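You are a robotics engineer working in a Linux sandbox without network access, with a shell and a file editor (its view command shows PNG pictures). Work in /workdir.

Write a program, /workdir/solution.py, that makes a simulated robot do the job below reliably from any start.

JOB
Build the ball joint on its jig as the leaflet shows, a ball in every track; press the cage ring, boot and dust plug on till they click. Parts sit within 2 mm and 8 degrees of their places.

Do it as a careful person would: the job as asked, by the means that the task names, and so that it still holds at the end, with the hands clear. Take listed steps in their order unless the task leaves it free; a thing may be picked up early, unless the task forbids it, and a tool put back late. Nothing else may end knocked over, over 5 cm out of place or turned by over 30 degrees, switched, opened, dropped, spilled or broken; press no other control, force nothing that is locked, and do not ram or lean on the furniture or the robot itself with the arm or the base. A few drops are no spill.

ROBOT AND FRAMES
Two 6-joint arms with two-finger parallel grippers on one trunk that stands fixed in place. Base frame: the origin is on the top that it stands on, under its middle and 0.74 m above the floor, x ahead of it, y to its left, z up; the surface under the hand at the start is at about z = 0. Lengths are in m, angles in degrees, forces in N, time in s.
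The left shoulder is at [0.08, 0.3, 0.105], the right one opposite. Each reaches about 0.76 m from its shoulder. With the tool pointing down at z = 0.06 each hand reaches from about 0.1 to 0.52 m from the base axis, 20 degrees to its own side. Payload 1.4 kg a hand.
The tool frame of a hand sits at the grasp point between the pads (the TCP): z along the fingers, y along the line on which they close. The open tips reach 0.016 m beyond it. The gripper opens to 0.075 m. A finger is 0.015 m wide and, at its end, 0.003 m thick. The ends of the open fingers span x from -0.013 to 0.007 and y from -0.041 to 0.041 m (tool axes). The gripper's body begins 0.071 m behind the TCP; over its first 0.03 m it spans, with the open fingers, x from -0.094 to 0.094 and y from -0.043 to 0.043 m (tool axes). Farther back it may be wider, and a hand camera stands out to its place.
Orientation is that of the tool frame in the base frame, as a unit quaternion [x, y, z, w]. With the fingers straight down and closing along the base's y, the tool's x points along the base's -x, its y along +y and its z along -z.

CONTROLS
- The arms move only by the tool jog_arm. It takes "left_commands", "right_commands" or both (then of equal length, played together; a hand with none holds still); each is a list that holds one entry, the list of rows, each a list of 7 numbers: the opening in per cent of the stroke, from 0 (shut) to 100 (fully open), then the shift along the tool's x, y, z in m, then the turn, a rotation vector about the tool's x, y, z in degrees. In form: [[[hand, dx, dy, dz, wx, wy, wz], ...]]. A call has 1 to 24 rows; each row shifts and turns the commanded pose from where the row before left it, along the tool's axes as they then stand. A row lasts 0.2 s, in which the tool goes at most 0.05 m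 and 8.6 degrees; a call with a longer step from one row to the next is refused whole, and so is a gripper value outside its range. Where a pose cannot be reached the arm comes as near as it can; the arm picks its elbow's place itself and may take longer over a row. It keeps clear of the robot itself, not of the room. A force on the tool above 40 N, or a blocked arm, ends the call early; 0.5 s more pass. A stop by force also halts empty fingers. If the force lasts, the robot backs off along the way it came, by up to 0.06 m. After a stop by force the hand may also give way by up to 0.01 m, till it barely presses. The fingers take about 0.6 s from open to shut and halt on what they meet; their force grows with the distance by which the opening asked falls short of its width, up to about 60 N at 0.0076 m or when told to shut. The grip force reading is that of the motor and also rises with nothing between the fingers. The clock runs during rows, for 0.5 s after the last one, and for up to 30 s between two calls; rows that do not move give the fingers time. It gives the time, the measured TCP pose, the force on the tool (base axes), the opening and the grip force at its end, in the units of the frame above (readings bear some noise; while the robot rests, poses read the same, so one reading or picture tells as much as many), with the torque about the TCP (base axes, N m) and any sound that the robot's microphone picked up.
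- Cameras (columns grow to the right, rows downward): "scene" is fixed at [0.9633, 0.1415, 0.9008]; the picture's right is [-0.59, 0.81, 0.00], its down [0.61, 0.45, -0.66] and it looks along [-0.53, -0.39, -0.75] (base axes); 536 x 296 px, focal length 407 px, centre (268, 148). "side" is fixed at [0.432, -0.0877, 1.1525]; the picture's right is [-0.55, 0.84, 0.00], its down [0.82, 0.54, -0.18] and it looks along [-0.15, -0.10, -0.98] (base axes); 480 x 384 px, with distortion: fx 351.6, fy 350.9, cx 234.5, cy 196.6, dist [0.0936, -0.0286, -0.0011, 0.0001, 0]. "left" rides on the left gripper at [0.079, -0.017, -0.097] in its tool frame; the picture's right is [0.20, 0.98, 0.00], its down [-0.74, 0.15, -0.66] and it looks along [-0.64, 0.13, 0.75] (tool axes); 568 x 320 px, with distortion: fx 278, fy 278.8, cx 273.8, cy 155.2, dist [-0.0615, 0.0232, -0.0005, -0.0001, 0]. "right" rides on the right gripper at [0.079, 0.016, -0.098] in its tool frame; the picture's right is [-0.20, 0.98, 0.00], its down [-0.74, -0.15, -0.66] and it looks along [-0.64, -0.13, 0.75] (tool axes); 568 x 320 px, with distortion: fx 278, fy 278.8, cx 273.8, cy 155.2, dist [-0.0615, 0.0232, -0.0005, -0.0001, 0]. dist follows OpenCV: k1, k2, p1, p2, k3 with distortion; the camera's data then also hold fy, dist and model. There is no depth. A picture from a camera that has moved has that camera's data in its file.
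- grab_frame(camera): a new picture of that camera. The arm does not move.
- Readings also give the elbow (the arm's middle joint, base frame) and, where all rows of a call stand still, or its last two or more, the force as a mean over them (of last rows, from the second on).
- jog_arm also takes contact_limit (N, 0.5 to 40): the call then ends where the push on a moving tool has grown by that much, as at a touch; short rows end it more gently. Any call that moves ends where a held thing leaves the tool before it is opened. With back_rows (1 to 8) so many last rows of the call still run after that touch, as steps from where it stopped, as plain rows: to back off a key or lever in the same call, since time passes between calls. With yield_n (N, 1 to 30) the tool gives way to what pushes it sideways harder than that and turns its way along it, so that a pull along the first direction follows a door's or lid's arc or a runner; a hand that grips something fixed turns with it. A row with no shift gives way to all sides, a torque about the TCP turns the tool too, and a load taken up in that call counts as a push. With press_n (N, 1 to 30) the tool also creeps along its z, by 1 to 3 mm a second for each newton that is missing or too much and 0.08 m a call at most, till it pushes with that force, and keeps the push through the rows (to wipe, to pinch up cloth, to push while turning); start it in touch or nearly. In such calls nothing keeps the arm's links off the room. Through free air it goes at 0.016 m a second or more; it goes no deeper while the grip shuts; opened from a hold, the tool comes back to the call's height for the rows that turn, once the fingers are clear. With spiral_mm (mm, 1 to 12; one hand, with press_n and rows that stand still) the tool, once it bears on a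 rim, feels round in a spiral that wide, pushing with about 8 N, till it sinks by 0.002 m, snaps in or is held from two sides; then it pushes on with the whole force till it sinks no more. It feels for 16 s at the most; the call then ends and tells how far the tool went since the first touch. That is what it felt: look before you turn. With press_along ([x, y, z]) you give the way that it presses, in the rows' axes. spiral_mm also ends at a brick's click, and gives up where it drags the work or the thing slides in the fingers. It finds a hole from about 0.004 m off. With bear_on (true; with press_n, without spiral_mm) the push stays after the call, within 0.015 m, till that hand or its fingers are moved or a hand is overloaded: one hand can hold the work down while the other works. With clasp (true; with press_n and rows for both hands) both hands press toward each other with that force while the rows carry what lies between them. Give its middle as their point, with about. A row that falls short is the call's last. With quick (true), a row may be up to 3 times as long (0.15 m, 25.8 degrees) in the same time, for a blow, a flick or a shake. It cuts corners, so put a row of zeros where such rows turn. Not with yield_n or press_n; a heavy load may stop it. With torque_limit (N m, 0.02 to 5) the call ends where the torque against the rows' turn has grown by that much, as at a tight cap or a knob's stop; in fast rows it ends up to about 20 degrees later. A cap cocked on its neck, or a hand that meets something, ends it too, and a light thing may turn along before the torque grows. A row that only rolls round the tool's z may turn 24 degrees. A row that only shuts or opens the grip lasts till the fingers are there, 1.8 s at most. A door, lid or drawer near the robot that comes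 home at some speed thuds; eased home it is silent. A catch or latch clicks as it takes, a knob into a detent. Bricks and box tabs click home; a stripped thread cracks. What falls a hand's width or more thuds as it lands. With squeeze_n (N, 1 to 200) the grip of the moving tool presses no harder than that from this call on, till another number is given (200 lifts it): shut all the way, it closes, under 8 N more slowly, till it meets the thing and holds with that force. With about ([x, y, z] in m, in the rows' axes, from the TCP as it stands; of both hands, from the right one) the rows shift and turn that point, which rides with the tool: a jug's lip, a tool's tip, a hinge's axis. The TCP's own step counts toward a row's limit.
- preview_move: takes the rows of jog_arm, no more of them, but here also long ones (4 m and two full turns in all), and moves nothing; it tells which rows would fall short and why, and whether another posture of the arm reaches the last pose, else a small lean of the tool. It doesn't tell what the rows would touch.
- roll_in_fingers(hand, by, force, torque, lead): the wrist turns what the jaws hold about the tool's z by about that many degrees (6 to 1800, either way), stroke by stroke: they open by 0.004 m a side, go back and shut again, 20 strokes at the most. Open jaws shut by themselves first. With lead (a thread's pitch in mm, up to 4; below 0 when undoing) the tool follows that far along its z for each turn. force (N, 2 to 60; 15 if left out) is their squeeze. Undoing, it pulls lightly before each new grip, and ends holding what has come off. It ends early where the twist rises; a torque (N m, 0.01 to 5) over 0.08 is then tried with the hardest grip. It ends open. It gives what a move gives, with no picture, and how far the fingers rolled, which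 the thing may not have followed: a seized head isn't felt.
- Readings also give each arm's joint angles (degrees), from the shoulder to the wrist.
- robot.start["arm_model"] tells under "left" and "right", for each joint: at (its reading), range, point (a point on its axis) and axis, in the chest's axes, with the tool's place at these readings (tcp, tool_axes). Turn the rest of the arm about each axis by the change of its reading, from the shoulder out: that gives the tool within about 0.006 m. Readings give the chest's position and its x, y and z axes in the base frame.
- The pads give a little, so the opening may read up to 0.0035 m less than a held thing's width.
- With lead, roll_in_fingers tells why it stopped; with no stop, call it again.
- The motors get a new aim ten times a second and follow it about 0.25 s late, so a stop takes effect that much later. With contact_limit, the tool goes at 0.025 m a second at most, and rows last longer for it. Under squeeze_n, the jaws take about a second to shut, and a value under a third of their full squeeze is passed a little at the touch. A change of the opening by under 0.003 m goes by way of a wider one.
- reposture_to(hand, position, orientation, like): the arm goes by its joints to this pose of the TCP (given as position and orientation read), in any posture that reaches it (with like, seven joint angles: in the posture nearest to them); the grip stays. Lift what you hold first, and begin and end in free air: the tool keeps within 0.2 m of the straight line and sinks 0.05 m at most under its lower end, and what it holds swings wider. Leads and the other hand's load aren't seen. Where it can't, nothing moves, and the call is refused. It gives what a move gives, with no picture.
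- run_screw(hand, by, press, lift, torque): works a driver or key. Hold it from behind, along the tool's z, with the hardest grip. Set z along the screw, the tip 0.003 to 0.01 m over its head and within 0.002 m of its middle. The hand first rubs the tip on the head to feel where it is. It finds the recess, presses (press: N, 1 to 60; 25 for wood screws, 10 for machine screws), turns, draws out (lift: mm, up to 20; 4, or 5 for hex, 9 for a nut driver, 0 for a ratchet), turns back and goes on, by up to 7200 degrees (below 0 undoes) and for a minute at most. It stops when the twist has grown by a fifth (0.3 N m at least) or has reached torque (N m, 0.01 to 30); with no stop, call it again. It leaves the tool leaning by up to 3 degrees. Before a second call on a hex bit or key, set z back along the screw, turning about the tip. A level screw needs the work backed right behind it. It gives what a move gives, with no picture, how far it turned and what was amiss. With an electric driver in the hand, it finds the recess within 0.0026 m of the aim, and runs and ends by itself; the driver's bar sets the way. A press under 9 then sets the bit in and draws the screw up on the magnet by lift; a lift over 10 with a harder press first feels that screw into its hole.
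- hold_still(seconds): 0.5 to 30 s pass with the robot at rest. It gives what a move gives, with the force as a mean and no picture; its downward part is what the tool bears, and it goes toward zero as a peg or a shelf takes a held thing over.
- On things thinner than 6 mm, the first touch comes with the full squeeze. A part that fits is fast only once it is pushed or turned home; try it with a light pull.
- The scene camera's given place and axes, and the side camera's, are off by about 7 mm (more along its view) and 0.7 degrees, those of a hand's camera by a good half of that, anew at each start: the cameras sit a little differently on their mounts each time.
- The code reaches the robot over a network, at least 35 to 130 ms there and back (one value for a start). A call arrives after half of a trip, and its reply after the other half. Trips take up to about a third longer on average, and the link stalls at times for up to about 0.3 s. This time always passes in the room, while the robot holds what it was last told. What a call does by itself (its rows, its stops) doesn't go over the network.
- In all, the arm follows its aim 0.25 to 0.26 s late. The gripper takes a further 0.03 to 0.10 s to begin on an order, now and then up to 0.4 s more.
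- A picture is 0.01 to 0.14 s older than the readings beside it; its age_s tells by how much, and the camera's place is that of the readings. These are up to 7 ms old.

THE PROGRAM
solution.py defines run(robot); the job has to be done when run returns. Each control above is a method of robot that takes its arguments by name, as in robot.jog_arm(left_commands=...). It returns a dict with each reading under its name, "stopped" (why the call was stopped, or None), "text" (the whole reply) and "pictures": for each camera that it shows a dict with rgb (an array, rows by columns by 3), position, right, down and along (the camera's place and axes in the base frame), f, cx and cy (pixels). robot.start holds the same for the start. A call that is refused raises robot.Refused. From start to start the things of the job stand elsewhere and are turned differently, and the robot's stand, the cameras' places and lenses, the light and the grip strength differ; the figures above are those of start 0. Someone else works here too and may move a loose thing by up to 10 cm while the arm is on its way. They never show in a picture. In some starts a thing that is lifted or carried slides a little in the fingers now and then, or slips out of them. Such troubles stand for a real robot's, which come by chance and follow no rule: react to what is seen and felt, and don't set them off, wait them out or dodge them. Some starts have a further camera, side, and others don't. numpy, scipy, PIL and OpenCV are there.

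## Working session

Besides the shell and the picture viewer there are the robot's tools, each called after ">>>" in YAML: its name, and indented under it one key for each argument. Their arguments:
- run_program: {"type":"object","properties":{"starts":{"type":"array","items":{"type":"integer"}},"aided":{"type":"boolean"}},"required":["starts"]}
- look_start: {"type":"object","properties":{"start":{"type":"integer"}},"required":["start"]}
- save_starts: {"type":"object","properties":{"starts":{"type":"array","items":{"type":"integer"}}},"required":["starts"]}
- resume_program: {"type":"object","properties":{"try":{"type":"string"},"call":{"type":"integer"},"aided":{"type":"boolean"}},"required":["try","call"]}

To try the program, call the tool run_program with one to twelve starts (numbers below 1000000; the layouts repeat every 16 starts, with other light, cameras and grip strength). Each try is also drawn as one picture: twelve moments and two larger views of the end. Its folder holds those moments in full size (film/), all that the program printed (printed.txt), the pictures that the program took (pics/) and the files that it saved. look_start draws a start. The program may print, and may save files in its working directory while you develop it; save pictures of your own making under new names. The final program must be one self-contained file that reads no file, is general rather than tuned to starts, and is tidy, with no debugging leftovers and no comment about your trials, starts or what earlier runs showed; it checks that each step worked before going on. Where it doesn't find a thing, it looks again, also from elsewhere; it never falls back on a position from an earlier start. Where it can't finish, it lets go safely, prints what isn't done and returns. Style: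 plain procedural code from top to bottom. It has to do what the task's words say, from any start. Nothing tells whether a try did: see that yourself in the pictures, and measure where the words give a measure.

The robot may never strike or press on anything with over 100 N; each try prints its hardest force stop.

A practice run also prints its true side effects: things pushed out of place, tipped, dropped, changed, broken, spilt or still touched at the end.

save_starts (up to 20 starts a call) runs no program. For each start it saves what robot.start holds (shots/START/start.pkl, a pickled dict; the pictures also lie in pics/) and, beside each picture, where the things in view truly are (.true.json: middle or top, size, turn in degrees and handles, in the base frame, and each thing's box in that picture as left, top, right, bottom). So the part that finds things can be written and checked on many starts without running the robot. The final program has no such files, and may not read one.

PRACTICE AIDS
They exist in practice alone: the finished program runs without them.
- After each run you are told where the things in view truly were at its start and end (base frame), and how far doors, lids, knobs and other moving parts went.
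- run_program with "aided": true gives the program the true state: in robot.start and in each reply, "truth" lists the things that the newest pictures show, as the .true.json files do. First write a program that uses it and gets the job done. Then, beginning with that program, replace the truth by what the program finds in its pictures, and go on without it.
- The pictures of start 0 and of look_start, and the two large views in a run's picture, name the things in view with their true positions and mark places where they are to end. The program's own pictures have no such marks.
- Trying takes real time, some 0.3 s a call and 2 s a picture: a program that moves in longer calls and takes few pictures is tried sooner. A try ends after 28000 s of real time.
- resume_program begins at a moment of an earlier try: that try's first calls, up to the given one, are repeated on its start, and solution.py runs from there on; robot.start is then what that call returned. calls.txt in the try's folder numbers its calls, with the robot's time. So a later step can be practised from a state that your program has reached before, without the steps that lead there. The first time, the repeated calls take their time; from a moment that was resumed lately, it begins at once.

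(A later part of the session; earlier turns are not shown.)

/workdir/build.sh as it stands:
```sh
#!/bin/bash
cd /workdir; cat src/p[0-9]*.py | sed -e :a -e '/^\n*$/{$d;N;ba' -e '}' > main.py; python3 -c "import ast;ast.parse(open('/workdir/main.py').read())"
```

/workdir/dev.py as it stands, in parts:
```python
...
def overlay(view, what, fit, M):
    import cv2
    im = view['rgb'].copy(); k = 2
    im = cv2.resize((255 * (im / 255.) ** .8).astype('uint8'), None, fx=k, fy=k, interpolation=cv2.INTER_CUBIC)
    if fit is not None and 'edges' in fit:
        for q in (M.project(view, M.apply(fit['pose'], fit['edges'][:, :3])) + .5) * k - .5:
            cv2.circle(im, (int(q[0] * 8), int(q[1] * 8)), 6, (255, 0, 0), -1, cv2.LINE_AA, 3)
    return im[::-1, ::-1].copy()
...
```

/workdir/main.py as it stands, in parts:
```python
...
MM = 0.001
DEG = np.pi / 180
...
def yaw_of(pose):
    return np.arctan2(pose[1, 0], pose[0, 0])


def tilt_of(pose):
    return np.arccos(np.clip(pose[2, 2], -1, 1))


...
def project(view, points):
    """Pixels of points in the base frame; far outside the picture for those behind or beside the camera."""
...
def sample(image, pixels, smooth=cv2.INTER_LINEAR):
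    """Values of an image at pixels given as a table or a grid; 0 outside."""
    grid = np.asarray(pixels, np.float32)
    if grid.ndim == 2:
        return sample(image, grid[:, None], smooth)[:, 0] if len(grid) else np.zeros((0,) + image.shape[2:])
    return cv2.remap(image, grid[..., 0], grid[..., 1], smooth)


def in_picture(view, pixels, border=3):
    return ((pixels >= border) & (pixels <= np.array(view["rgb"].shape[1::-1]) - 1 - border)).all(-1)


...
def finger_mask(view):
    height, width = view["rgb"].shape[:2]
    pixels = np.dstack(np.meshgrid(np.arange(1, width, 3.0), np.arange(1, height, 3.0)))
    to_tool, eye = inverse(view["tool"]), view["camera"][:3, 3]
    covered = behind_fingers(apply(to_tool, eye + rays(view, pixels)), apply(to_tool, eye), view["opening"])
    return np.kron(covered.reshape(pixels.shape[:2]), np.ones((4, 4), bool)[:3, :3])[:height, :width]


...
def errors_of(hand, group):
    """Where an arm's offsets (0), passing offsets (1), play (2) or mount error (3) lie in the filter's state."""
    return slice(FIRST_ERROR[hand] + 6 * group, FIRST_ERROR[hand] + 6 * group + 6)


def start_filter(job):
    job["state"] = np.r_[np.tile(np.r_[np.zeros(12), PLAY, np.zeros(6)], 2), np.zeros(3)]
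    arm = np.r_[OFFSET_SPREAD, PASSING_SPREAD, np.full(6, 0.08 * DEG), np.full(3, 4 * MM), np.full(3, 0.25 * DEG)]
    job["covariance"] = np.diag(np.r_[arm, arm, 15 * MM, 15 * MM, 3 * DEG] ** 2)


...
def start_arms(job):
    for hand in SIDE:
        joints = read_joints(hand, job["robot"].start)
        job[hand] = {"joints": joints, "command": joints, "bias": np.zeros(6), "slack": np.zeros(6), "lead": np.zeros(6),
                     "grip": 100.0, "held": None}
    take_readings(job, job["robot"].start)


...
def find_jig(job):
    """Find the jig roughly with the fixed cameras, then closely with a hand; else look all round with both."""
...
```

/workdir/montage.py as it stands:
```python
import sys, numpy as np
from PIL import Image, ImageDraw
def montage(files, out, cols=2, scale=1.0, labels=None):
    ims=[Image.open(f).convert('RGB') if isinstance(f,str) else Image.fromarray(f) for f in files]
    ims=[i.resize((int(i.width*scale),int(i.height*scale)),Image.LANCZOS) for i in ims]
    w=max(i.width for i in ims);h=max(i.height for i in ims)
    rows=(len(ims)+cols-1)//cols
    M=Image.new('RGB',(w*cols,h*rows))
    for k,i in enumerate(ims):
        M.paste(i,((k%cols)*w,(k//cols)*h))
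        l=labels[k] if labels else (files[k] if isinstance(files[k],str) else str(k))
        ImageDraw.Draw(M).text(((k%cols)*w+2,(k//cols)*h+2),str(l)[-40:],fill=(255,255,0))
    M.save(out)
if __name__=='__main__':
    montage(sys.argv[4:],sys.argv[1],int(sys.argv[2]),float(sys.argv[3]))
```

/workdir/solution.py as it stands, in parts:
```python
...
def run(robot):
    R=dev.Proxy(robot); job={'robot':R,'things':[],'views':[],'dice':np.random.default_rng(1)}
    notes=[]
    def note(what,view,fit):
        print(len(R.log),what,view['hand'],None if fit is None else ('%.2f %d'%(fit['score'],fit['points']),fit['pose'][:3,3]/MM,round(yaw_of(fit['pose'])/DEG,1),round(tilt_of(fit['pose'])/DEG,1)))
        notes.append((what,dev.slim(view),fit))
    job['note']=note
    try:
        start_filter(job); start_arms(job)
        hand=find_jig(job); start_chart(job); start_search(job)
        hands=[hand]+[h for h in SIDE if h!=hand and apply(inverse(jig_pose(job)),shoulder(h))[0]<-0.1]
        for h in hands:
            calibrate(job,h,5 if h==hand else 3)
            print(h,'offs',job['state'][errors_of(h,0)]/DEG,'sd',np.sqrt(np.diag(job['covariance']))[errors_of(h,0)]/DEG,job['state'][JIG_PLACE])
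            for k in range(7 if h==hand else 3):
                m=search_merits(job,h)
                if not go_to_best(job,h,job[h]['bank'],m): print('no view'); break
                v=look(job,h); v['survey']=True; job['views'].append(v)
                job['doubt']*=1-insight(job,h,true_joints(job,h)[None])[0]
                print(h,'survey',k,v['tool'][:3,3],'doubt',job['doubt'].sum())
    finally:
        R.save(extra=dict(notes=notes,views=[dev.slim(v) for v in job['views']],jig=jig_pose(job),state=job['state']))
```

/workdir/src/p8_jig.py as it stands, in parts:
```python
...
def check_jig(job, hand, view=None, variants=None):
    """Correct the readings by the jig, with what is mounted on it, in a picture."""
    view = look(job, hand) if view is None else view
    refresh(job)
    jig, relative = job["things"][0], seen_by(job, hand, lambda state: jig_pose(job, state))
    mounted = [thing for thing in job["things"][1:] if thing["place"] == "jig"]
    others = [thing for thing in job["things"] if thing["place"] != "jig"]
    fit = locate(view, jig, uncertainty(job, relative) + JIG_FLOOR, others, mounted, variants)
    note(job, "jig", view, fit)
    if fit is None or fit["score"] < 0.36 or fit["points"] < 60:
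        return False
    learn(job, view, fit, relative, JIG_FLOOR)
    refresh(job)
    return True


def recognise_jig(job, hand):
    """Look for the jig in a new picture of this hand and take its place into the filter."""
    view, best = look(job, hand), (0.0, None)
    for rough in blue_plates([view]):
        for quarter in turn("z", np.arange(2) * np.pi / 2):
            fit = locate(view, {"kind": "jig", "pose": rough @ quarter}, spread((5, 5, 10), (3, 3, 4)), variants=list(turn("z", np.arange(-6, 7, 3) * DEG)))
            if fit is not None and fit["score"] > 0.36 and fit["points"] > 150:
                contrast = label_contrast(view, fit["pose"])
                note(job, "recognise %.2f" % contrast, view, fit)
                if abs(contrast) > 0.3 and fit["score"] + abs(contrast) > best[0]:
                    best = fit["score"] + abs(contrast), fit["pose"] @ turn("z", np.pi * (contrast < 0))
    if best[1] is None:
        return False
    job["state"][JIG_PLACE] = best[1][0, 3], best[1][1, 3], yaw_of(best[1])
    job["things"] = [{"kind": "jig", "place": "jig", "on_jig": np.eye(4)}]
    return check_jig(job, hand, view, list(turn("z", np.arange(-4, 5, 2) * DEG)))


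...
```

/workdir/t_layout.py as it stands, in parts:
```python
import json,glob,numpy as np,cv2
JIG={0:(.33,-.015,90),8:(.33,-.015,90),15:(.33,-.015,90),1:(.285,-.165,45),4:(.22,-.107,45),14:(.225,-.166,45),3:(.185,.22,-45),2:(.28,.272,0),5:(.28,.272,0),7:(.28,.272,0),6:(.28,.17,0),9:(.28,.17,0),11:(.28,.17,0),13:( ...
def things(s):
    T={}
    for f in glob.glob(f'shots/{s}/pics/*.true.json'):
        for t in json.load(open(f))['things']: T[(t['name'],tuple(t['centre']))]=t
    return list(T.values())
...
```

```bash
cd /workdir && wc -l src/*.py && python3 - <<'E'
s=open('/workdir/src/p4_vision.py').read()
s=s.replace("np.arange(1, width, 3.0), np.arange(1, height, 3.0)","np.arange(1, width + 2, 3.0), np.arange(1, height + 2, 3.0)")
s=s.replace("np.ones((4, 4), bool)[:3, :3]","np.ones((3, 3), bool)")
open('/workdir/src/p4_vision.py','w').write(s)
E
./build.sh; cat > t_rec.py <<'E'
import pickle,sys,time
from main import *
import main as M, dev
from montage import montage
ims=[]
for d in sys.argv[1:]:
    L=pickle.load(open(d+'/log.pkl','rb'))
    class Rp:
        start=L['start']; log=list(L['log'])
        def nxt(s,**k): return s.log.pop(0)[2]
        jog_arm=grab_frame=nxt
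    job={'robot':Rp(),'things':[],'views':[],'dice':np.random.default_rng(1)}
    def note(what,view,fit):
        print(what,view['hand'],None if fit is None else ('%.2f %d'%(fit['score'],fit['points']),fit['pose'][:3,3]/MM,round(yaw_of(fit['pose'])/DEG,1),round(tilt_of(fit['pose'])/DEG,1)))
        ims.append(dev.overlay(view,what,fit,M))
    job['note']=note
    start_filter(job); start_arms(job); t=time.time()
    try: find_jig(job)
    except IndexError: print('log end')
    print(time.time()-t,job['state'][errors_of('left',0)]/DEG,job['state'][errors_of('right',0)]/DEG)
montage(ims[:6],'tmp/m1.png',2,0.6)
E
python3 t_rec.py runs/008_start7 runs/008_start8
```

```text
   86 src/p1_head.py
   82 src/p2_kin.py
  161 src/p3_shapes.py
  248 src/p4_vision.py
  126 src/p5_calib.py
  123 src/p6_motion.py
  164 src/p7_plan.py
  195 src/p8_jig.py
   22 src/p9_survey.py
 1207 total
recognise 0.88 left ('0.86 502', array([285.56, 277.37,  -4.04]), np.float64(3.3), np.float64(0.6))
recognise 0.00 left ('0.53 496', array([285.59, 277.3 ,  -3.89]), np.float64(86.0), np.float64(0.3))
jig left ('0.86 502', array([285.55, 277.37,  -4.02]), np.float64(3.3), np.float64(0.6))
0.9937982559204102 [-0.03 -0.2  -0.69  0.56 -0.47  0.2 ] [-0. -0. -0. -0. -0. -0.]
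recognise 0.00 right ('0.49 562', array([319.66, -49.92,  12.83]), np.float64(-0.9), np.float64(3.0))
recognise 0.67 right ('0.78 557', array([330.29, -18.95, -10.83]), np.float64(89.5), np.float64(2.3))
recognise 0.50 right ('0.41 264', array([438.47, 248.47, -14.73]), np.float64(65.2), np.float64(6.5))
jig right ('0.78 557', array([330.39, -18.57, -11.1 ]), np.float64(89.4), np.float64(2.2))
1.0759260654449463 [-0. -0. -0. -0. -0. -0.] [-0.09 -0.43 -0.45 -0.8  -1.35 -0.53]
```

View /workdir/tmp/m1.png

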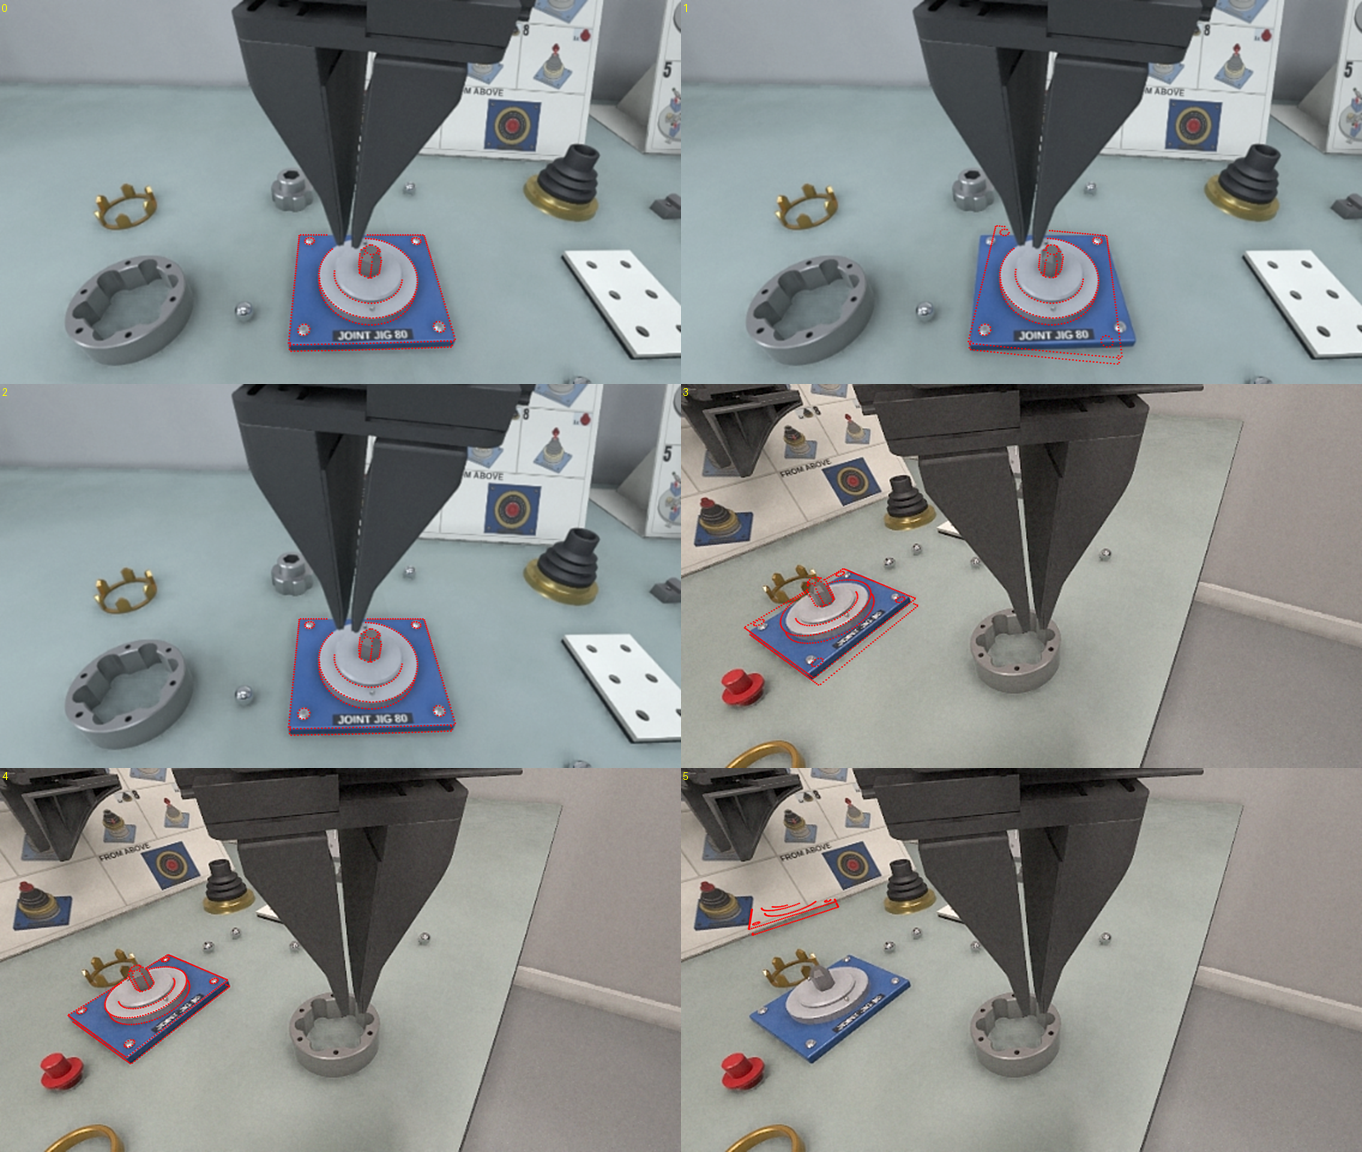

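```bash
cd /workdir && sed -i 's/fit\["score"\] > 0.36 and fit\["points"\] > 150/fit["score"] > 0.58 and fit["points"] > 200/; s/fit\["score"\] < 0.36 or/fit["score"] < 0.5 or/' src/p8_jig.py && ./build.sh && sed -i "s/    notes=\[\]/    notes=[]; sys.stdout=open('out.txt','w',buffering=1)/" solution.py
```

```text
(no output)
```

>>> run_program:
  starts: [0,1,2,3,4,8,10,14]
  aided: true

```text
start 0: the program ran to its end; ended at 48 s after 30 calls; force stops 0; side effects: none; picture: runs/009_start0/film.png
truly, at the start (base frame, m): outer race middle [0.179, -0.026, 0.013], turned -32.0 degrees; ball cage middle [0.103, 0.092, 0.009], turned 113.0 degrees; inner race middle [0.482, -0.084, 0.017], turned 26.0 degrees; steel ball middle [0.535, -0.151, 0.008], turned 123.0 degrees; steel ball middle [0.637, -0.135, 0.008], turned 61.0 degrees; cage ring middle [0.207, -0.194, 0.006], turned 121.0 degrees; rubber boot middle [0.454, 0.085, 0.035], turned -126.0 degrees; dust plug middle [0.386, -0.139, 0.015], turned -134.0 degrees; ball holder middle [0.565, -0.037, 0.005], turned 0.0 degrees; stepped jaw middle [0.719, 0.083, 0.012], turned 3.0 degrees; stepped jaw middle [0.719, 0.027, 0.012], turned -6.0 degrees; stepped jaw middle [0.719, -0.033, 0.012], turned 4.0 degrees
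truly, at the end (base frame, m): outer race middle [0.179, -0.026, 0.013], turned -32.0 degrees; ball cage middle [0.103, 0.092, 0.009], turned 113.0 degrees; inner race middle [0.482, -0.084, 0.017], turned 26.0 degrees; steel ball middle [0.535, -0.151, 0.008], turned 123.0 degrees; steel ball middle [0.637, -0.135, 0.008], turned 61.0 degrees; cage ring middle [0.207, -0.194, 0.006], turned 121.0 degrees; rubber boot middle [0.454, 0.085, 0.035], turned -126.0 degrees; dust plug middle [0.386, -0.139, 0.015], turned -134.0 degrees; ball holder middle [0.565, -0.037, 0.005], turned 0.0 degrees; stepped jaw middle [0.719, -0.033, 0.012], turned 4.0 degrees; stepped jaw middle [0.719, 0.027, 0.012], turned -6.0 degrees; stepped jaw middle [0.719, 0.083, 0.012], turned 3.0 degrees

start 1: the program ran to its end; ended at 53 s after 30 calls; force stops 0; side effects: none; picture: runs/009_start1/film.png
truly, at the start (base frame, m): outer race middle [0.197, -0.002, 0.013], turned 140.0 degrees; ball cage middle [0.339, -0.053, 0.009], turned -164.0 degrees; inner race middle [0.441, -0.232, 0.017], turned -17.0 degrees; steel ball middle [0.44, -0.448, 0.008], turned 44.0 degrees; steel ball middle [0.369, -0.268, 0.008], turned -80.0 degrees; steel ball middle [0.241, -0.352, 0.008], turned 172.0 degrees; steel ball middle [0.35, -0.487, 0.008], turned -80.0 degrees; steel ball middle [0.393, -0.138, 0.008], turned 104.0 degrees; steel ball middle [0.194, -0.212, 0.008], turned -97.0 degrees; cage ring middle [0.469, -0.124, 0.006], turned -161.0 degrees; rubber boot middle [0.578, -0.293, 0.035], turned 130.0 degrees; dust plug middle [0.142, 0.058, 0.015], turned 128.0 degrees; ball holder middle [0.444, -0.355, 0.005], turned -45.0 degrees; stepped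 jaw middle [0.556, -0.461, 0.012], turned -41.0 degrees; stepped jaw middle [0.598, -0.418, 0.012], turned -51.0 degrees; stepped jaw middle [0.638, -0.378, 0.012], turned -42.0 degrees
truly, at the end (base frame, m): outer race middle [0.197, -0.002, 0.013], turned 140.0 degrees; ball cage middle [0.339, -0.053, 0.009], turned -164.0 degrees; inner race middle [0.441, -0.232, 0.017], turned -17.0 degrees; steel ball middle [0.44, -0.448, 0.008], turned 44.0 degrees; steel ball middle [0.369, -0.268, 0.008], turned -80.0 degrees; steel ball middle [0.241, -0.352, 0.008], turned 172.0 degrees; steel ball middle [0.35, -0.487, 0.008], turned -80.0 degrees; steel ball middle [0.393, -0.138, 0.008], turned 104.0 degrees; steel ball middle [0.194, -0.212, 0.008], turned -97.0 degrees; cage ring middle [0.469, -0.124, 0.006], turned -161.0 degrees; rubber boot middle [0.578, -0.293, 0.035], turned 130.0 degrees; dust plug middle [0.142, 0.058, 0.015], turned 128.0 degrees; ball holder middle [0.444, -0.355, 0.005], turned -45.0 degrees; stepped jaw middle [0.556, -0.461, 0.012], turned -41.0 degrees; stepped jaw middle [0.598, -0.418, 0.012], turned -51.0 degrees; stepped jaw middle [0.638, -0.378, 0.012], turned -42.0 degrees

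start 2: the program ran to its end; ended at 80 s after 47 calls; force stops 0; side effects: none; picture: runs/009_start2/film.png
truly, at the start (base frame, m): outer race middle [0.179, 0.531, 0.013], turned 73.0 degrees; ball cage middle [0.16, 0.213, 0.009], turned -130.0 degrees; inner race middle [0.411, 0.57, 0.017], turned 141.0 degrees; steel ball middle [0.288, 0.12, 0.008], turned 92.0 degrees; steel ball middle [0.344, 0.342, 0.008], turned 113.0 degrees; steel ball middle [0.425, -0.1, 0.008], turned -112.0 degrees; steel ball middle [0.167, 0.084, 0.008], turned -171.0 degrees; steel ball middle [0.556, 0.029, 0.008], turned 111.0 degrees; steel ball middle [0.238, 0.299, 0.018], turned 31.0 degrees; cage ring middle [0.369, 0.136, 0.006], turned -82.0 degrees; rubber boot middle [0.393, 0.028, 0.035], turned -180.0 degrees; dust plug middle [0.136, 0.403, 0.015], turned -168.0 degrees; leaflet middle [0.569, 0.285, 0.133], turned -85.0 degrees; stepped jaw middle [0.383, -0.119, 0.012], turned -87.0 degrees; stepped jaw middle [0.327, -0.119, 0.012], turned -96.0 degrees; leaflet middle [0.617, -0.4, 0.133], turned -90.0 degrees
truly, at the end (base frame, m): outer race middle [0.179, 0.531, 0.013], turned 73.0 degrees; ball cage middle [0.16, 0.213, 0.009], turned -130.0 degrees; inner race middle [0.411, 0.57, 0.017], turned 141.0 degrees; steel ball middle [0.288, 0.12, 0.008], turned 92.0 degrees; steel ball middle [0.344, 0.342, 0.008], turned 113.0 degrees; steel ball middle [0.425, -0.1, 0.008], turned -112.0 degrees; steel ball middle [0.167, 0.084, 0.008], turned -171.0 degrees; steel ball middle [0.556, 0.029, 0.008], turned 111.0 degrees; steel ball middle [0.238, 0.299, 0.018], turned 31.0 degrees; cage ring middle [0.369, 0.136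, 0.006], turned -82.0 degrees; rubber boot middle [0.393, 0.028, 0.035], turned -180.0 degrees; dust plug middle [0.136, 0.403, 0.015], turned -168.0 degrees; stepped jaw middle [0.267, -0.119, 0.012], turned -86.0 degrees; stepped jaw middle [0.327, -0.119, 0.012], turned -96.0 degrees; stepped jaw middle [0.383, -0.119, 0.012], turned -87.0 degrees; ball holder middle [0.263, 0.035, 0.005], turned -90.0 degrees

start 3: the program ran to its end; ended at 91 s after 49 calls; force stops 0; side effects: none; picture: runs/009_start3/film.png
truly, at the start (base frame, m): outer race middle [0.121, 0.047, 0.013], turned 48.0 degrees; ball cage middle [-0.064, 0.092, 0.009], turned -119.0 degrees; inner race middle [0.051, 0.144, 0.017], turned -156.0 degrees; steel ball middle [0.493, 0.284, 0.008], turned 49.0 degrees; steel ball middle [0.187, 0.352, 0.008], turned 60.0 degrees; steel ball middle [0.433, 0.264, 0.008], turned 171.0 degrees; steel ball middle [0.269, 0.28, 0.008], turned 63.0 degrees; steel ball middle [0.491, 0.385, 0.008], turned -134.0 degrees; steel ball middle [0.334, 0.2, 0.008], turned 139.0 degrees; cage ring middle [0.284, 0.138, 0.006], turned -86.0 degrees; rubber boot middle [0.224, 0.442, 0.035], turned -84.0 degrees; dust plug middle [0.119, 0.389, 0.015], turned -60.0 degrees; ball holder middle [0.355, 0.373, 0.005], turned 45.0 degrees; stepped jaw middle [0.461, 0.485, 0.012], turned 49.0 degrees; stepped jaw middle [0.418, 0.527, 0.012], turned 39.0 degrees; stepped jaw middle [0.378, 0.567, 0.012], turned 48.0 degrees
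truly, at the end (base frame, m): outer race middle [0.121, 0.047, 0.013], turned 48.0 degrees; ball cage middle [-0.064, 0.092, 0.009], turned -119.0 degrees; inner race middle [0.051, 0.144, 0.017], turned -156.0 degrees; steel ball middle [0.493, 0.284, 0.008], turned 49.0 degrees; steel ball middle [0.187, 0.352, 0.008], turned 60.0 degrees; steel ball middle [0.433, 0.264, 0.008], turned 171.0 degrees; steel ball middle [0.269, 0.28, 0.008], turned 63.0 degrees; steel ball middle [0.491, 0.385, 0.008], turned -134.0 degrees; steel ball middle [0.334, 0.2, 0.008], turned 139.0 degrees; cage ring middle [0.284, 0.138, 0.006], turned -86.0 degrees; rubber boot middle [0.224, 0.442, 0.035], turned -84.0 degrees; dust plug middle [0.119, 0.389, 0.015], turned -60.0 degrees; roller middle [-0.028, -0.201, 0.016], turned 45.0 degrees; roller middle [-0.052, -0.224, 0.016], turned 45.0 degrees; roller middle [-0.075, -0.248, 0.016], turned 45.0 degrees; roller rest middle [-0.075, -0.247, 0.01], turned 45.0 degrees

start 4: the program ran to its end; ended at 58 s after 32 calls; force stops 0; side effects: none; picture: runs/009_start4/film.png
truly, at the start (base frame, m): outer race middle [0.098, -0.084, 0.013], turned -90.0 degrees; ball cage middle [0.139, 0.101, 0.009], turned 56.0 degrees; inner race middle [0.239, 0.03, 0.017], turned -27.0 degrees; steel ball middle [0.338, -0.2, 0.008], turned -160.0 degrees; steel ball middle [0.261, -0.231, 0.008], turned 9.0 degrees; steel ball middle [0.325, 0.013, 0.008], turned 35.0 degrees; steel ball middle [0.252, -0.145, 0.018], turned -10.0 degrees; steel ball middle [0.329, -0.041, 0.008], turned -176.0 degrees; steel ball middle [0.149, -0.269, 0.008], turned -2.0 degrees; cage ring middle [0.127, -0.207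, 0.006], turned 52.0 degrees; rubber boot middle [0.457, -0.146, 0.035], turned -43.0 degrees; dust plug middle [-0.012, 0.099, 0.015], turned 140.0 degrees; ball holder middle [0.373, -0.284, 0.005], turned -45.0 degrees; stepped jaw middle [0.485, -0.39, 0.012], turned -41.0 degrees; stepped jaw middle [0.527, -0.347, 0.012], turned -51.0 degrees; stepped jaw middle [0.567, -0.308, 0.012], turned -42.0 degrees
truly, at the end (base frame, m): outer race middle [0.098, -0.084, 0.013], turned -90.0 degrees; ball cage middle [0.139, 0.101, 0.009], turned 56.0 degrees; inner race middle [0.239, 0.03, 0.017], turned -27.0 degrees; steel ball middle [0.338, -0.2, 0.008], turned -160.0 degrees; steel ball middle [0.261, -0.231, 0.008], turned 9.0 degrees; steel ball middle [0.325, 0.013, 0.008], turned 35.0 degrees; steel ball middle [0.252, -0.145, 0.018], turned -10.0 degrees; steel ball middle [0.329, -0.041, 0.008], turned -176.0 degrees; steel ball middle [0.149, -0.269, 0.008], turned -2.0 degrees; cage ring middle [0.127, -0.207, 0.006], turned 52.0 degrees; rubber boot middle [0.457, -0.146, 0.035], turned -43.0 degrees; dust plug middle [-0.012, 0.099, 0.015], turned 140.0 degrees; roller middle [-0.201, 0.099, 0.016], turned -45.0 degrees; thumb nut middle [-0.136, 0.211, 0.007], turned -135.0 degrees; leaflet middle [0.521, 0.055, 0.133], turned -45.0 degrees; roller middle [-0.224, 0.123, 0.016], turned -45.0 degrees

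start 8: the program ran to its end; ended at 48 s after 30 calls; force stops 0; side effects: none; picture: runs/009_start8/film.png
truly, at the start (base frame, m): outer race middle [0.383, -0.222, 0.013], turned 5.0 degrees; ball cage middle [0.339, 0.08, 0.009], turned 68.0 degrees; inner race middle [0.124, 0.037, 0.017], turned -96.0 degrees; steel ball middle [0.192, 0.144, 0.008], turned 162.0 degrees; steel ball middle [0.575, -0.237, 0.008], turned 51.0 degrees; steel ball middle [0.483, -0.097, 0.008], turned -9.0 degrees; steel ball middle [0.472, 0.0, 0.008], turned 78.0 degrees; steel ball middle [0.639, -0.027, 0.008], turned 162.0 degrees; steel ball middle [0.43, 0.007, 0.008], turned 80.0 degrees; cage ring middle [0.197, -0.128, 0.006], turned 165.0 degrees; rubber boot middle [0.548, 0.096, 0.035], turned -135.0 degrees; dust plug middle [0.231, -0.039, 0.015], turned -112.0 degrees; leaflet middle [0.463, 0.321, 0.133], turned -9.0 degrees; ball holder middle [0.565, -0.037, 0.005], turned 0.0 degrees; stepped jaw middle [0.719, 0.083, 0.012], turned 3.0 degrees; stepped jaw middle [0.719, 0.027, 0.012], turned -6.0 degrees
truly, at the end (base frame, m): outer race middle [0.383, -0.222, 0.013], turned 5.0 degrees; ball cage middle [0.339, 0.08, 0.009], turned 68.0 degrees; inner race middle [0.124, 0.037, 0.017], turned -96.0 degrees; steel ball middle [0.192, 0.144, 0.008], turned 162.0 degrees; steel ball middle [0.575, -0.237, 0.008], turned 51.0 degrees; steel ball middle [0.483, -0.097, 0.008], turned -9.0 degrees; steel ball middle [0.472, 0.0, 0.008], turned 78.0 degrees; steel ball middle [0.639, -0.027, 0.008], turned 162.0 degrees; steel ball middle [0.43, 0.007, 0.008], turned 80.0 degrees; cage ring middle [0.197, -0.128, 0.006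], turned 165.0 degrees; rubber boot middle [0.548, 0.096, 0.035], turned -135.0 degrees; dust plug middle [0.231, -0.039, 0.015], turned -112.0 degrees; leaflet middle [0.463, 0.321, 0.133], turned -9.0 degrees; ball holder middle [0.565, -0.037, 0.005], turned 0.0 degrees; stepped jaw middle [0.719, -0.033, 0.012], turned 4.0 degrees; stepped jaw middle [0.719, 0.027, 0.012], turned -6.0 degrees

start 10: the program ran to its end; ended at 81 s after 46 calls; force stops 0; side effects: none; picture: runs/009_start10/film.png
truly, at the start (base frame, m): outer race middle [0.118, 0.072, 0.013], turned -47.0 degrees; ball cage middle [0.387, 0.195, 0.009], turned 6.0 degrees; inner race middle [0.199, 0.203, 0.017], turned -150.0 degrees; steel ball middle [0.228, -0.255, 0.008], turned 176.0 degrees; steel ball middle [0.521, -0.24, 0.008], turned -145.0 degrees; steel ball middle [0.105, -0.055, 0.008], turned -165.0 degrees; steel ball middle [0.481, -0.268, 0.008], turned 83.0 degrees; steel ball middle [0.298, 0.183, 0.008], turned -136.0 degrees; steel ball middle [0.26, 0.175, 0.008], turned 93.0 degrees; cage ring middle [0.409, 0.104, 0.006], turned 34.0 degrees; rubber boot middle [0.415, -0.153, 0.035], turned -1.0 degrees; dust plug middle [0.211, 0.331, 0.015], turned 68.0 degrees; stepped jaw middle [0.383, -0.319, 0.012], turned -87.0 degrees; stepped jaw middle [0.327, -0.319, 0.012], turned -96.0 degrees; stepped jaw middle [0.267, -0.319, 0.012], turned -86.0 degrees; ball holder middle [0.263, -0.165, 0.005], turned -90.0 degrees
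truly, at the end (base frame, m): outer race middle [0.118, 0.072, 0.013], turned -47.0 degrees; ball cage middle [0.387, 0.195, 0.009], turned 6.0 degrees; inner race middle [0.199, 0.203, 0.017], turned -150.0 degrees; steel ball middle [0.228, -0.255, 0.008], turned 176.0 degrees; steel ball middle [0.105, -0.055, 0.008], turned -165.0 degrees; steel ball middle [0.298, 0.183, 0.008], turned -136.0 degrees; steel ball middle [0.26, 0.175, 0.008], turned 93.0 degrees; cage ring middle [0.409, 0.104, 0.006], turned 34.0 degrees; rubber boot middle [0.415, -0.153, 0.035], turned -1.0 degrees; dust plug middle [0.211, 0.331, 0.015], turned 68.0 degrees; stepped jaw middle [0.267, -0.319, 0.012], turned -86.0 degrees; stepped jaw middle [0.327, -0.319, 0.012], turned -96.0 degrees; stepped jaw middle [0.383, -0.319, 0.012], turned -87.0 degrees; ball holder middle [0.263, -0.165, 0.005], turned -90.0 degrees; roller middle [0.128, 0.512, 0.016], turned -90.0 degrees; leaflet middle [0.617, -0.6, 0.133], turned -90.0 degrees

start 14: the program ran to its end; ended at 58 s after 33 calls; force stops 0; side effects: none; picture: runs/009_start14/film.png
truly, at the start (base frame, m): outer race middle [0.005, -0.149, 0.013], turned 153.0 degrees; ball cage middle [0.104, 0.042, 0.009], turned 85.0 degrees; inner race middle [0.363, -0.116, 0.017], turned -62.0 degrees; steel ball middle [0.262, -0.277, 0.008], turned -79.0 degrees; steel ball middle [0.358, -0.547, 0.008], turned -139.0 degrees; steel ball middle [0.429, -0.347, 0.018], turned 22.0 degrees; steel ball middle [0.191, -0.214, 0.018], turned 13.0 degrees; steel ball middle [0.481, -0.233, 0.008], turned 175.0 degrees; steel ball middle [0.475, -0.286, 0.008], turned -48.0 degrees; cage ring middle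 [0.3, -0.044, 0.006], turned -129.0 degrees; rubber boot middle [0.174, -0.355, 0.035], turned -20.0 degrees; dust plug middle [0.351, -0.215, 0.015], turned 23.0 degrees; ball holder middle [0.373, -0.355, 0.005], turned -45.0 degrees; stepped jaw middle [0.527, -0.418, 0.012], turned -51.0 degrees; stepped jaw middle [0.485, -0.461, 0.012], turned -41.0 degrees; stepped jaw middle [0.567, -0.378, 0.012], turned -42.0 degrees
truly, at the end (base frame, m): outer race middle [0.005, -0.149, 0.013], turned 153.0 degrees; ball cage middle [0.104, 0.042, 0.009], turned 85.0 degrees; inner race middle [0.363, -0.116, 0.017], turned -62.0 degrees; steel ball middle [0.262, -0.277, 0.008], turned -79.0 degrees; steel ball middle [0.358, -0.547, 0.008], turned -139.0 degrees; steel ball middle [0.429, -0.347, 0.018], turned 22.0 degrees; steel ball middle [0.191, -0.214, 0.018], turned 13.0 degrees; cage ring middle [0.3, -0.044, 0.006], turned -129.0 degrees; rubber boot middle [0.174, -0.355, 0.035], turned -20.0 degrees; dust plug middle [0.351, -0.215, 0.015], turned 23.0 degrees; ball holder middle [0.373, -0.355, 0.005], turned -45.0 degrees; stepped jaw middle [0.485, -0.461, 0.012], turned -41.0 degrees; stepped jaw middle [0.527, -0.418, 0.012], turned -51.0 degrees; stepped jaw middle [0.567, -0.378, 0.012], turned -42.0 degrees; leaflet middle [0.559, -0.057, 0.133], turned -45.0 degrees
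```

```bash
cd /workdir; sed 's/np.float64//g; s/array//g' runs/009_start2/out.txt | cut -c1-150; for s in 0 1 3 4 8 10 14; do echo == $s; grep " jig " runs/009_start$s/out.txt | sed "s/.*('\([0-9.]*\) .*/\1/" | tr '\n' ' '; echo; grep offs runs/009_start$s/out.txt; grep doubt runs/009_start$s/out.txt | sed 's/.*doubt //' | cut -c1-5 | tr '\n' ' '; echo; done
cat > t_views.py <<'E'
import pickle,sys
from montage import montage
L=pickle.load(open(sys.argv[1]+'/log.pkl','rb'))
V=[v for v in L['extra']['views'] if v.get('survey')]
montage([v['rgb'][::-1,::-1].copy() for v in V[:int(sys.argv[2])]],'tmp/m1.png',2,1.0)
E
python3 t_views.py runs/009_start14 6
```

```text
6 recognise 1.00 left ('0.85 477', ([281.63, 273.65,  -3.59]), (-1.3), (2.1))
6 jig left ('0.85 477', ([281.63, 273.65,  -3.58]), (-1.4), (2.0))
8 jig left ('0.84 573', ([289.18, 266.07,  -1.12]), (-1.0), (0.3))
10 jig left ('0.84 570', ([288.45, 270.53,  -1.01]), (-1.2), (0.7))
12 jig left ('0.84 570', ([291.21, 267.91,  -1.69]), (0.2), (0.8))
14 jig left ('0.87 571', ([292.3 , 265.75,   1.19]), (-0.1), (0.3))
16 jig left ('0.83 533', ([293.1 , 265.65,   0.59]), (-0.0), (0.3))
left offs [ 0.18  0.46 -1.62 -0.53 -0.33  1.5 ] sd [0.92 0.17 0.16 0.14 0.13 0.24] [ 0.29  0.27 -0.  ]
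left survey 0 [0.2  0.26 0.13] doubt 233.84138553129412
left survey 1 [0.23 0.23 0.13] doubt 181.91909111828016
left survey 2 [0.11 0.04 0.12] doubt 140.29657806421233
left survey 3 [0.23 0.43 0.15] doubt 117.01221664040233
left survey 4 [0.24 0.18 0.15] doubt 96.66661696073672
left survey 5 [0.1  0.41 0.11] doubt 79.78711423436977
left survey 6 [ 0.03 -0.06  0.14] doubt 67.30361732834726
37 jig right ('0.76 562', ([285.04, 269.78,  -8.11]), (-0.3), (1.0))
39 jig right ('0.64 534', ([283.9 , 270.03,  -1.  ]), (0.6), (0.4))
41 jig right ('0.76 556', ([289.73, 273.99,   3.73]), (0.3), (0.8))
right offs [-1.47 -0.61 -0.62  0.34 -0.06 -0.93] sd [0.23 0.42 0.53 0.36 0.23 0.42] [ 0.29  0.27 -0.  ]
right survey 0 [ 0.3  -0.21  0.15] doubt 57.46063273871761
right survey 1 [0.36 0.   0.16] doubt 51.50226638405218
right survey 2 [ 0.22 -0.16  0.12] doubt 47.04643184944575
== 0
0.70 0.84 0.82 0.80 0.81 0.66 
right offs [ 0.25  1.17 -2.09 -1.56 -1.52  0.8 ] sd [0.85 0.21 0.26 0.2  0.14 0.23] [ 0.34 -0.01  1.59]
219.4 164.5 135.1 106.6 84.66 69.73 58.79 
== 1
0.85 0.83 0.84 0.82 0.81 0.84 
right offs [ 0.96  0.24 -1.11 -0.26  2.38  3.68] sd [0.9  0.17 0.16 0.14 0.13 0.23] [ 0.3  -0.17  0.79]
237.4 180.5 147.2 120.4 97.04 82.23 67.15 
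== 3
0.86 0.82 0.82 0.79 0.84 0.78 0.83 0.75 0.68 
left offs [-0.12  0.46 -0.38  3.68  1.28 -1.27] sd [0.92 0.14 0.12 0.11 0.12 0.22] [0.16 0.22 2.37]
right offs [ 1.8  -0.5   0.49 -0.98  0.03  1.13] sd [0.23 0.25 0.33 0.32 0.18 0.34] [0.16 0.23 2.39]
241.4 185.3 149.4 118.4 94.98 80.06 66.54 58.56 51.81 47.14 
== 4
0.83 0.85 0.85 0.80 0.72 0.84 
right offs [-0.55  0.64 -0.83  1.84 -1.66 -1.92] sd [0.91 0.13 0.13 0.14 0.13 0.22] [ 0.22 -0.1   0.78]
228.1 173.9 142.0 113.5 93.60 79.11 64.87 
== 8
0.79 0.86 0.85 0.84 0.85 0.79 
right offs [-0.14  0.7  -1.12 -0.82 -1.47 -1.18] sd [0.87 0.21 0.24 0.18 0.13 0.22] [ 0.34 -0.01  1.58]
215.8 160.2 131.5 104.1 83.05 67.38 56.31 
== 10
0.84 0.88 0.83 0.80 0.82 0.89 0.78 0.77 0.76 
left offs [ 0.2   0.4  -1.19 -1.18  0.79 -0.73] sd [0.89 0.19 0.21 0.16 0.13 0.21] [ 0.29  0.07 -0.01]
right offs [-2.01  0.16 -0.22  1.85 -0.28  2.18] sd [0.17 0.29 0.37 0.26 0.17 0.28] [ 0.29  0.07 -0.02]
228.3 173.5 142.7 116.2 96.65 81.41 66.71 57.69 49.64 43.44 
== 14
0.85 0.85 0.84 0.62 0.82 0.75 
right offs [-0.4   0.42 -0.51  2.23  0.46 -3.85] sd [0.91 0.13 0.11 0.13 0.13 0.23] [ 0.22 -0.18  0.78]
235.4 185.9 148.3 116.9 97.36 80.23 66.17 
```

View /workdir/tmp/m1.png

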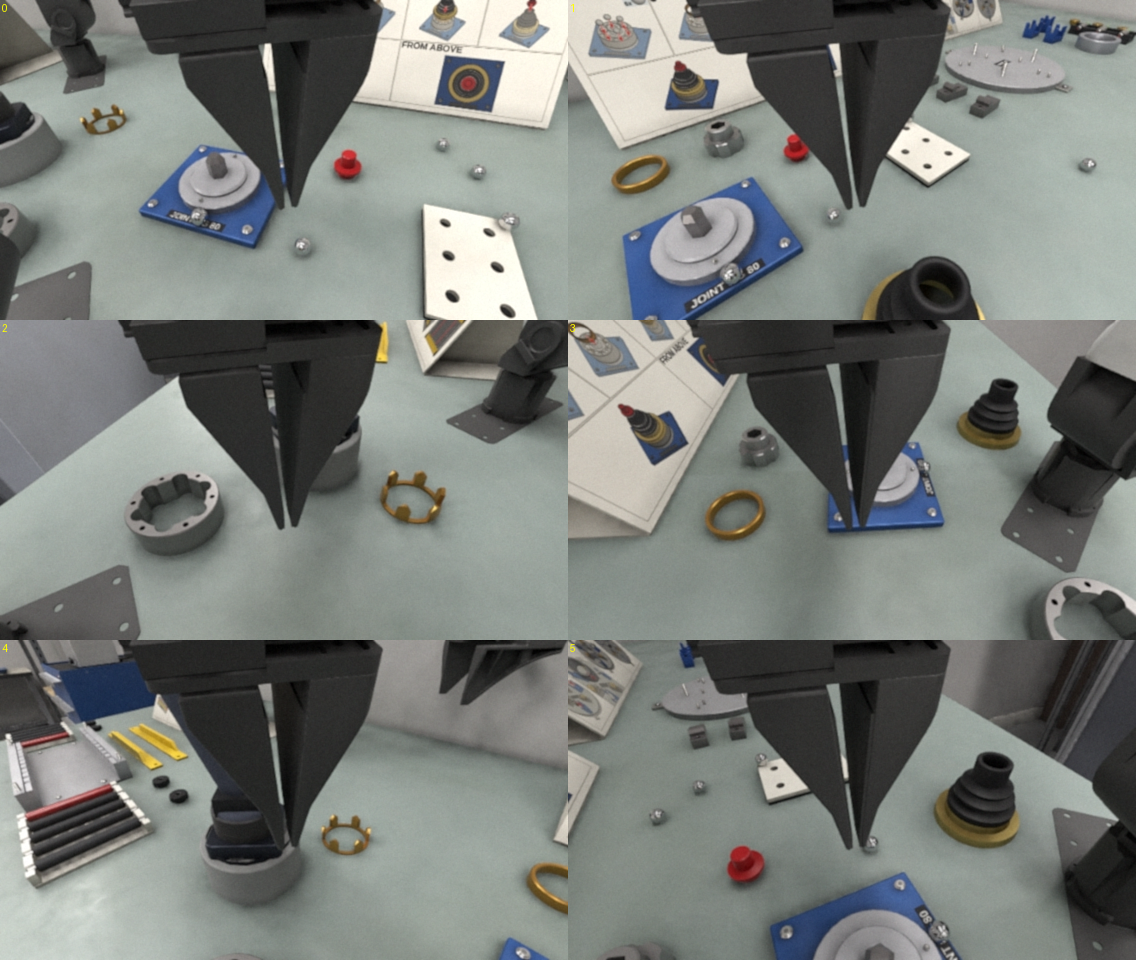

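```bash
cd /workdir && sed -i 's/3:(.185,.22,-45)/3:(.165,.225,135)/' t_layout.py
cat > t_bare.py <<'E'
import pickle,sys
from main import *
import main as M, dev
from montage import montage
ims=[]
for s in (0,2,3,8,10,14):
    L=pickle.load(open(f'runs/009_start{s}/log.pkl','rb'))['extra']
    v=[v for v in L['views'] if v.get('survey')][1]
    l=np.log(cv2.GaussianBlur(v['rgb'].astype('float32'),(0,0),1.5)+4)
    g=l[...,1]-(l[...,0]+l[...,2])/2; b=l[...,2]-l[...,0]
    print(s,'fingers',np.median(g[v['fingers']]),np.median(b[v['fingers']]),'table',np.median(g[~v['fingers']]),np.median(b[~v['fingers']]))
    g-=np.median(g[~v['fingers']]); b-=np.median(b[~v['fingers']])
    ims+=[v['rgb'][::-1,::-1].copy()]+[np.uint8(np.clip(128+x[::-1,::-1,None].repeat(3,2)*1200,0,255)) for x in (g,b)]
montage(ims,'tmp/m1.png',3,0.62)
E
python3 t_bare.py
```

```text
0 fingers 0.018788934 0.019606948 table 0.055640697 0.058310032
2 fingers 0.019351482 -0.0020384789 table 0.04645157 0.028269768
3 fingers 0.004798889 -0.11686635 table 0.04421091 -0.07672596
8 fingers 0.0020139217 -0.09073424 table 0.03727436 -0.052975178
10 fingers 0.01398468 -0.0011544228 table 0.05394125 0.04279852
14 fingers 0.009481907 -0.033866882 table 0.049446583 0.016465664
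```

View /workdir/tmp/m1.png

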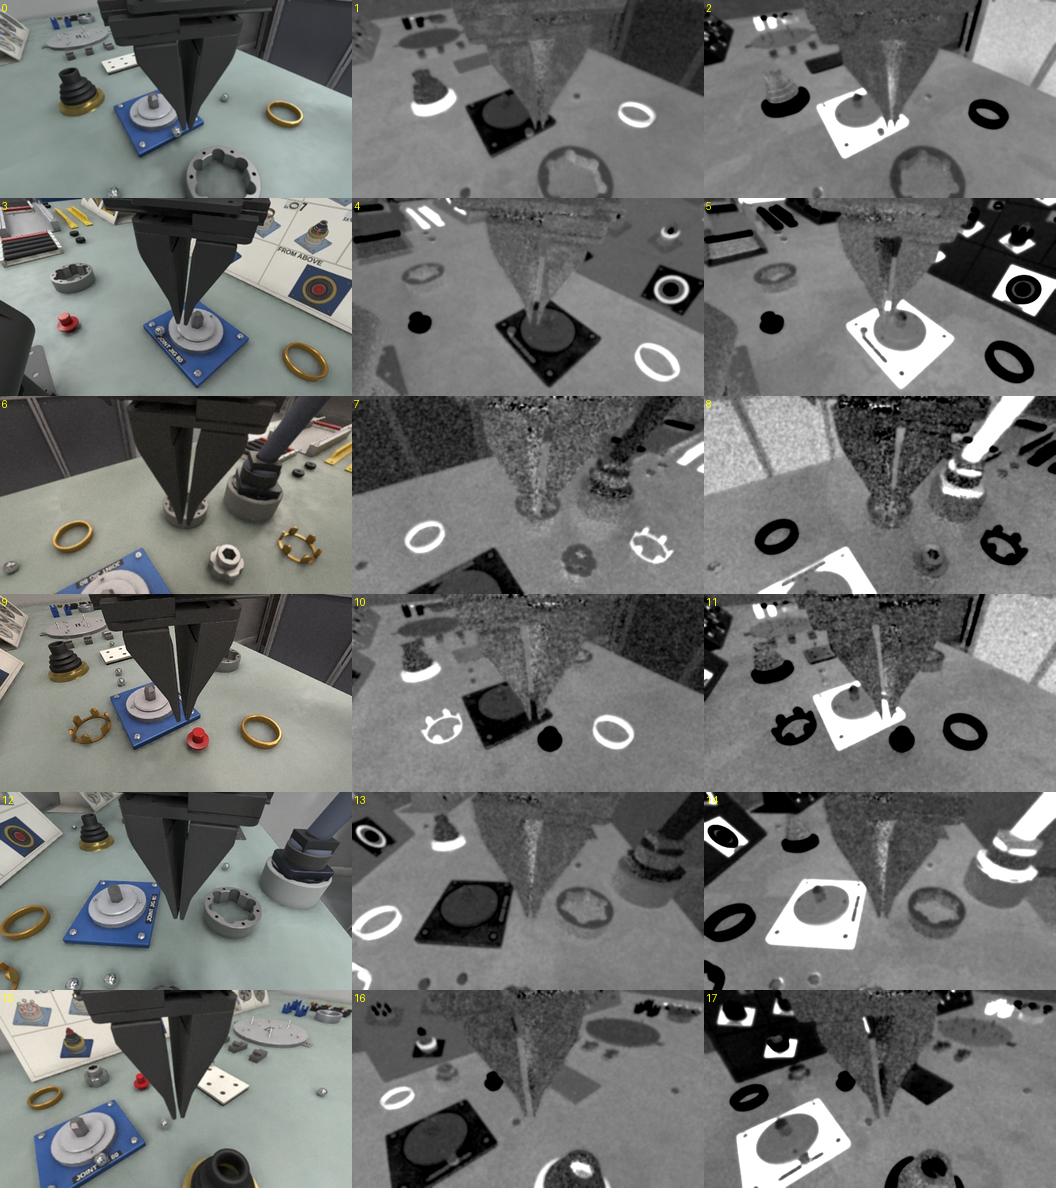

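```bash
cd /workdir && cat > t_data.py <<'E'
import pickle,sys,glob
from main import *
import main as M, dev
from t_layout import things
NAME={'steel ball':'ball','rubber boot':'boot'}
def load(d):
    L=pickle.load(open(d+'/log.pkl','rb')); s=int(d.split('start')[1])%16
    T={(t['name'],tuple(t['centre'])):t for t in things(s)}
    for _,_,r in L['log']:
        for t in r.get('truth') or []: T[(t['name'],tuple(t['centre']))]=t
    T=[dict(t,kind=NAME.get(t['name'],t['name'])) for t in T.values()]
    return L,T
E
cat > t_ball0.py <<'E'
from t_data import *
rows=[]
for d in sorted(glob.glob('runs/009_*')):
    L,T=load(d); P=[]
    print(d,sum(t['kind']=='ball' for t in T))
    for v in L['extra']['views']:
        for t in T:
            if t['kind']!='ball': continue
            c=np.array(t['centre']); e=v['camera'][:3,3]; D=np.linalg.norm(c-e); u=project(v,c[None])
            if D>0.5 or not in_picture(v,u,15)[0] or v['fingers'][int(u[0,1]),int(u[0,0])]: continue
            a=(c-e)/D; r=np.cross(a,[0,0,1]); r/=np.linalg.norm(r); dn=np.cross(a,r)
            g=np.linspace(-.022,.022,64); im=sample(v['rgb'],project(v,c+g[None,:,None]*r+g[:,None,None]*dn),cv2.INTER_CUBIC)
            P.append((D,im))
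    P.sort(key=lambda p:p[0]); idx=np.linspace(0,len(P)-1,16).astype(int)
    rows.append(np.hstack([cv2.putText(P[i][1].copy(),'%.2f'%P[i][0],(0,9),0,.33,(255,255,0)) for i in idx]))
cv2.imwrite('tmp/m1.png',np.vstack(rows)[...,::-1])
E
python3 t_ball0.py
```

```text
runs/009_start0 6
runs/009_start1 6
runs/009_start10 6
runs/009_start14 6
runs/009_start2 6
runs/009_start3 6
runs/009_start4 6
runs/009_start8 6
```

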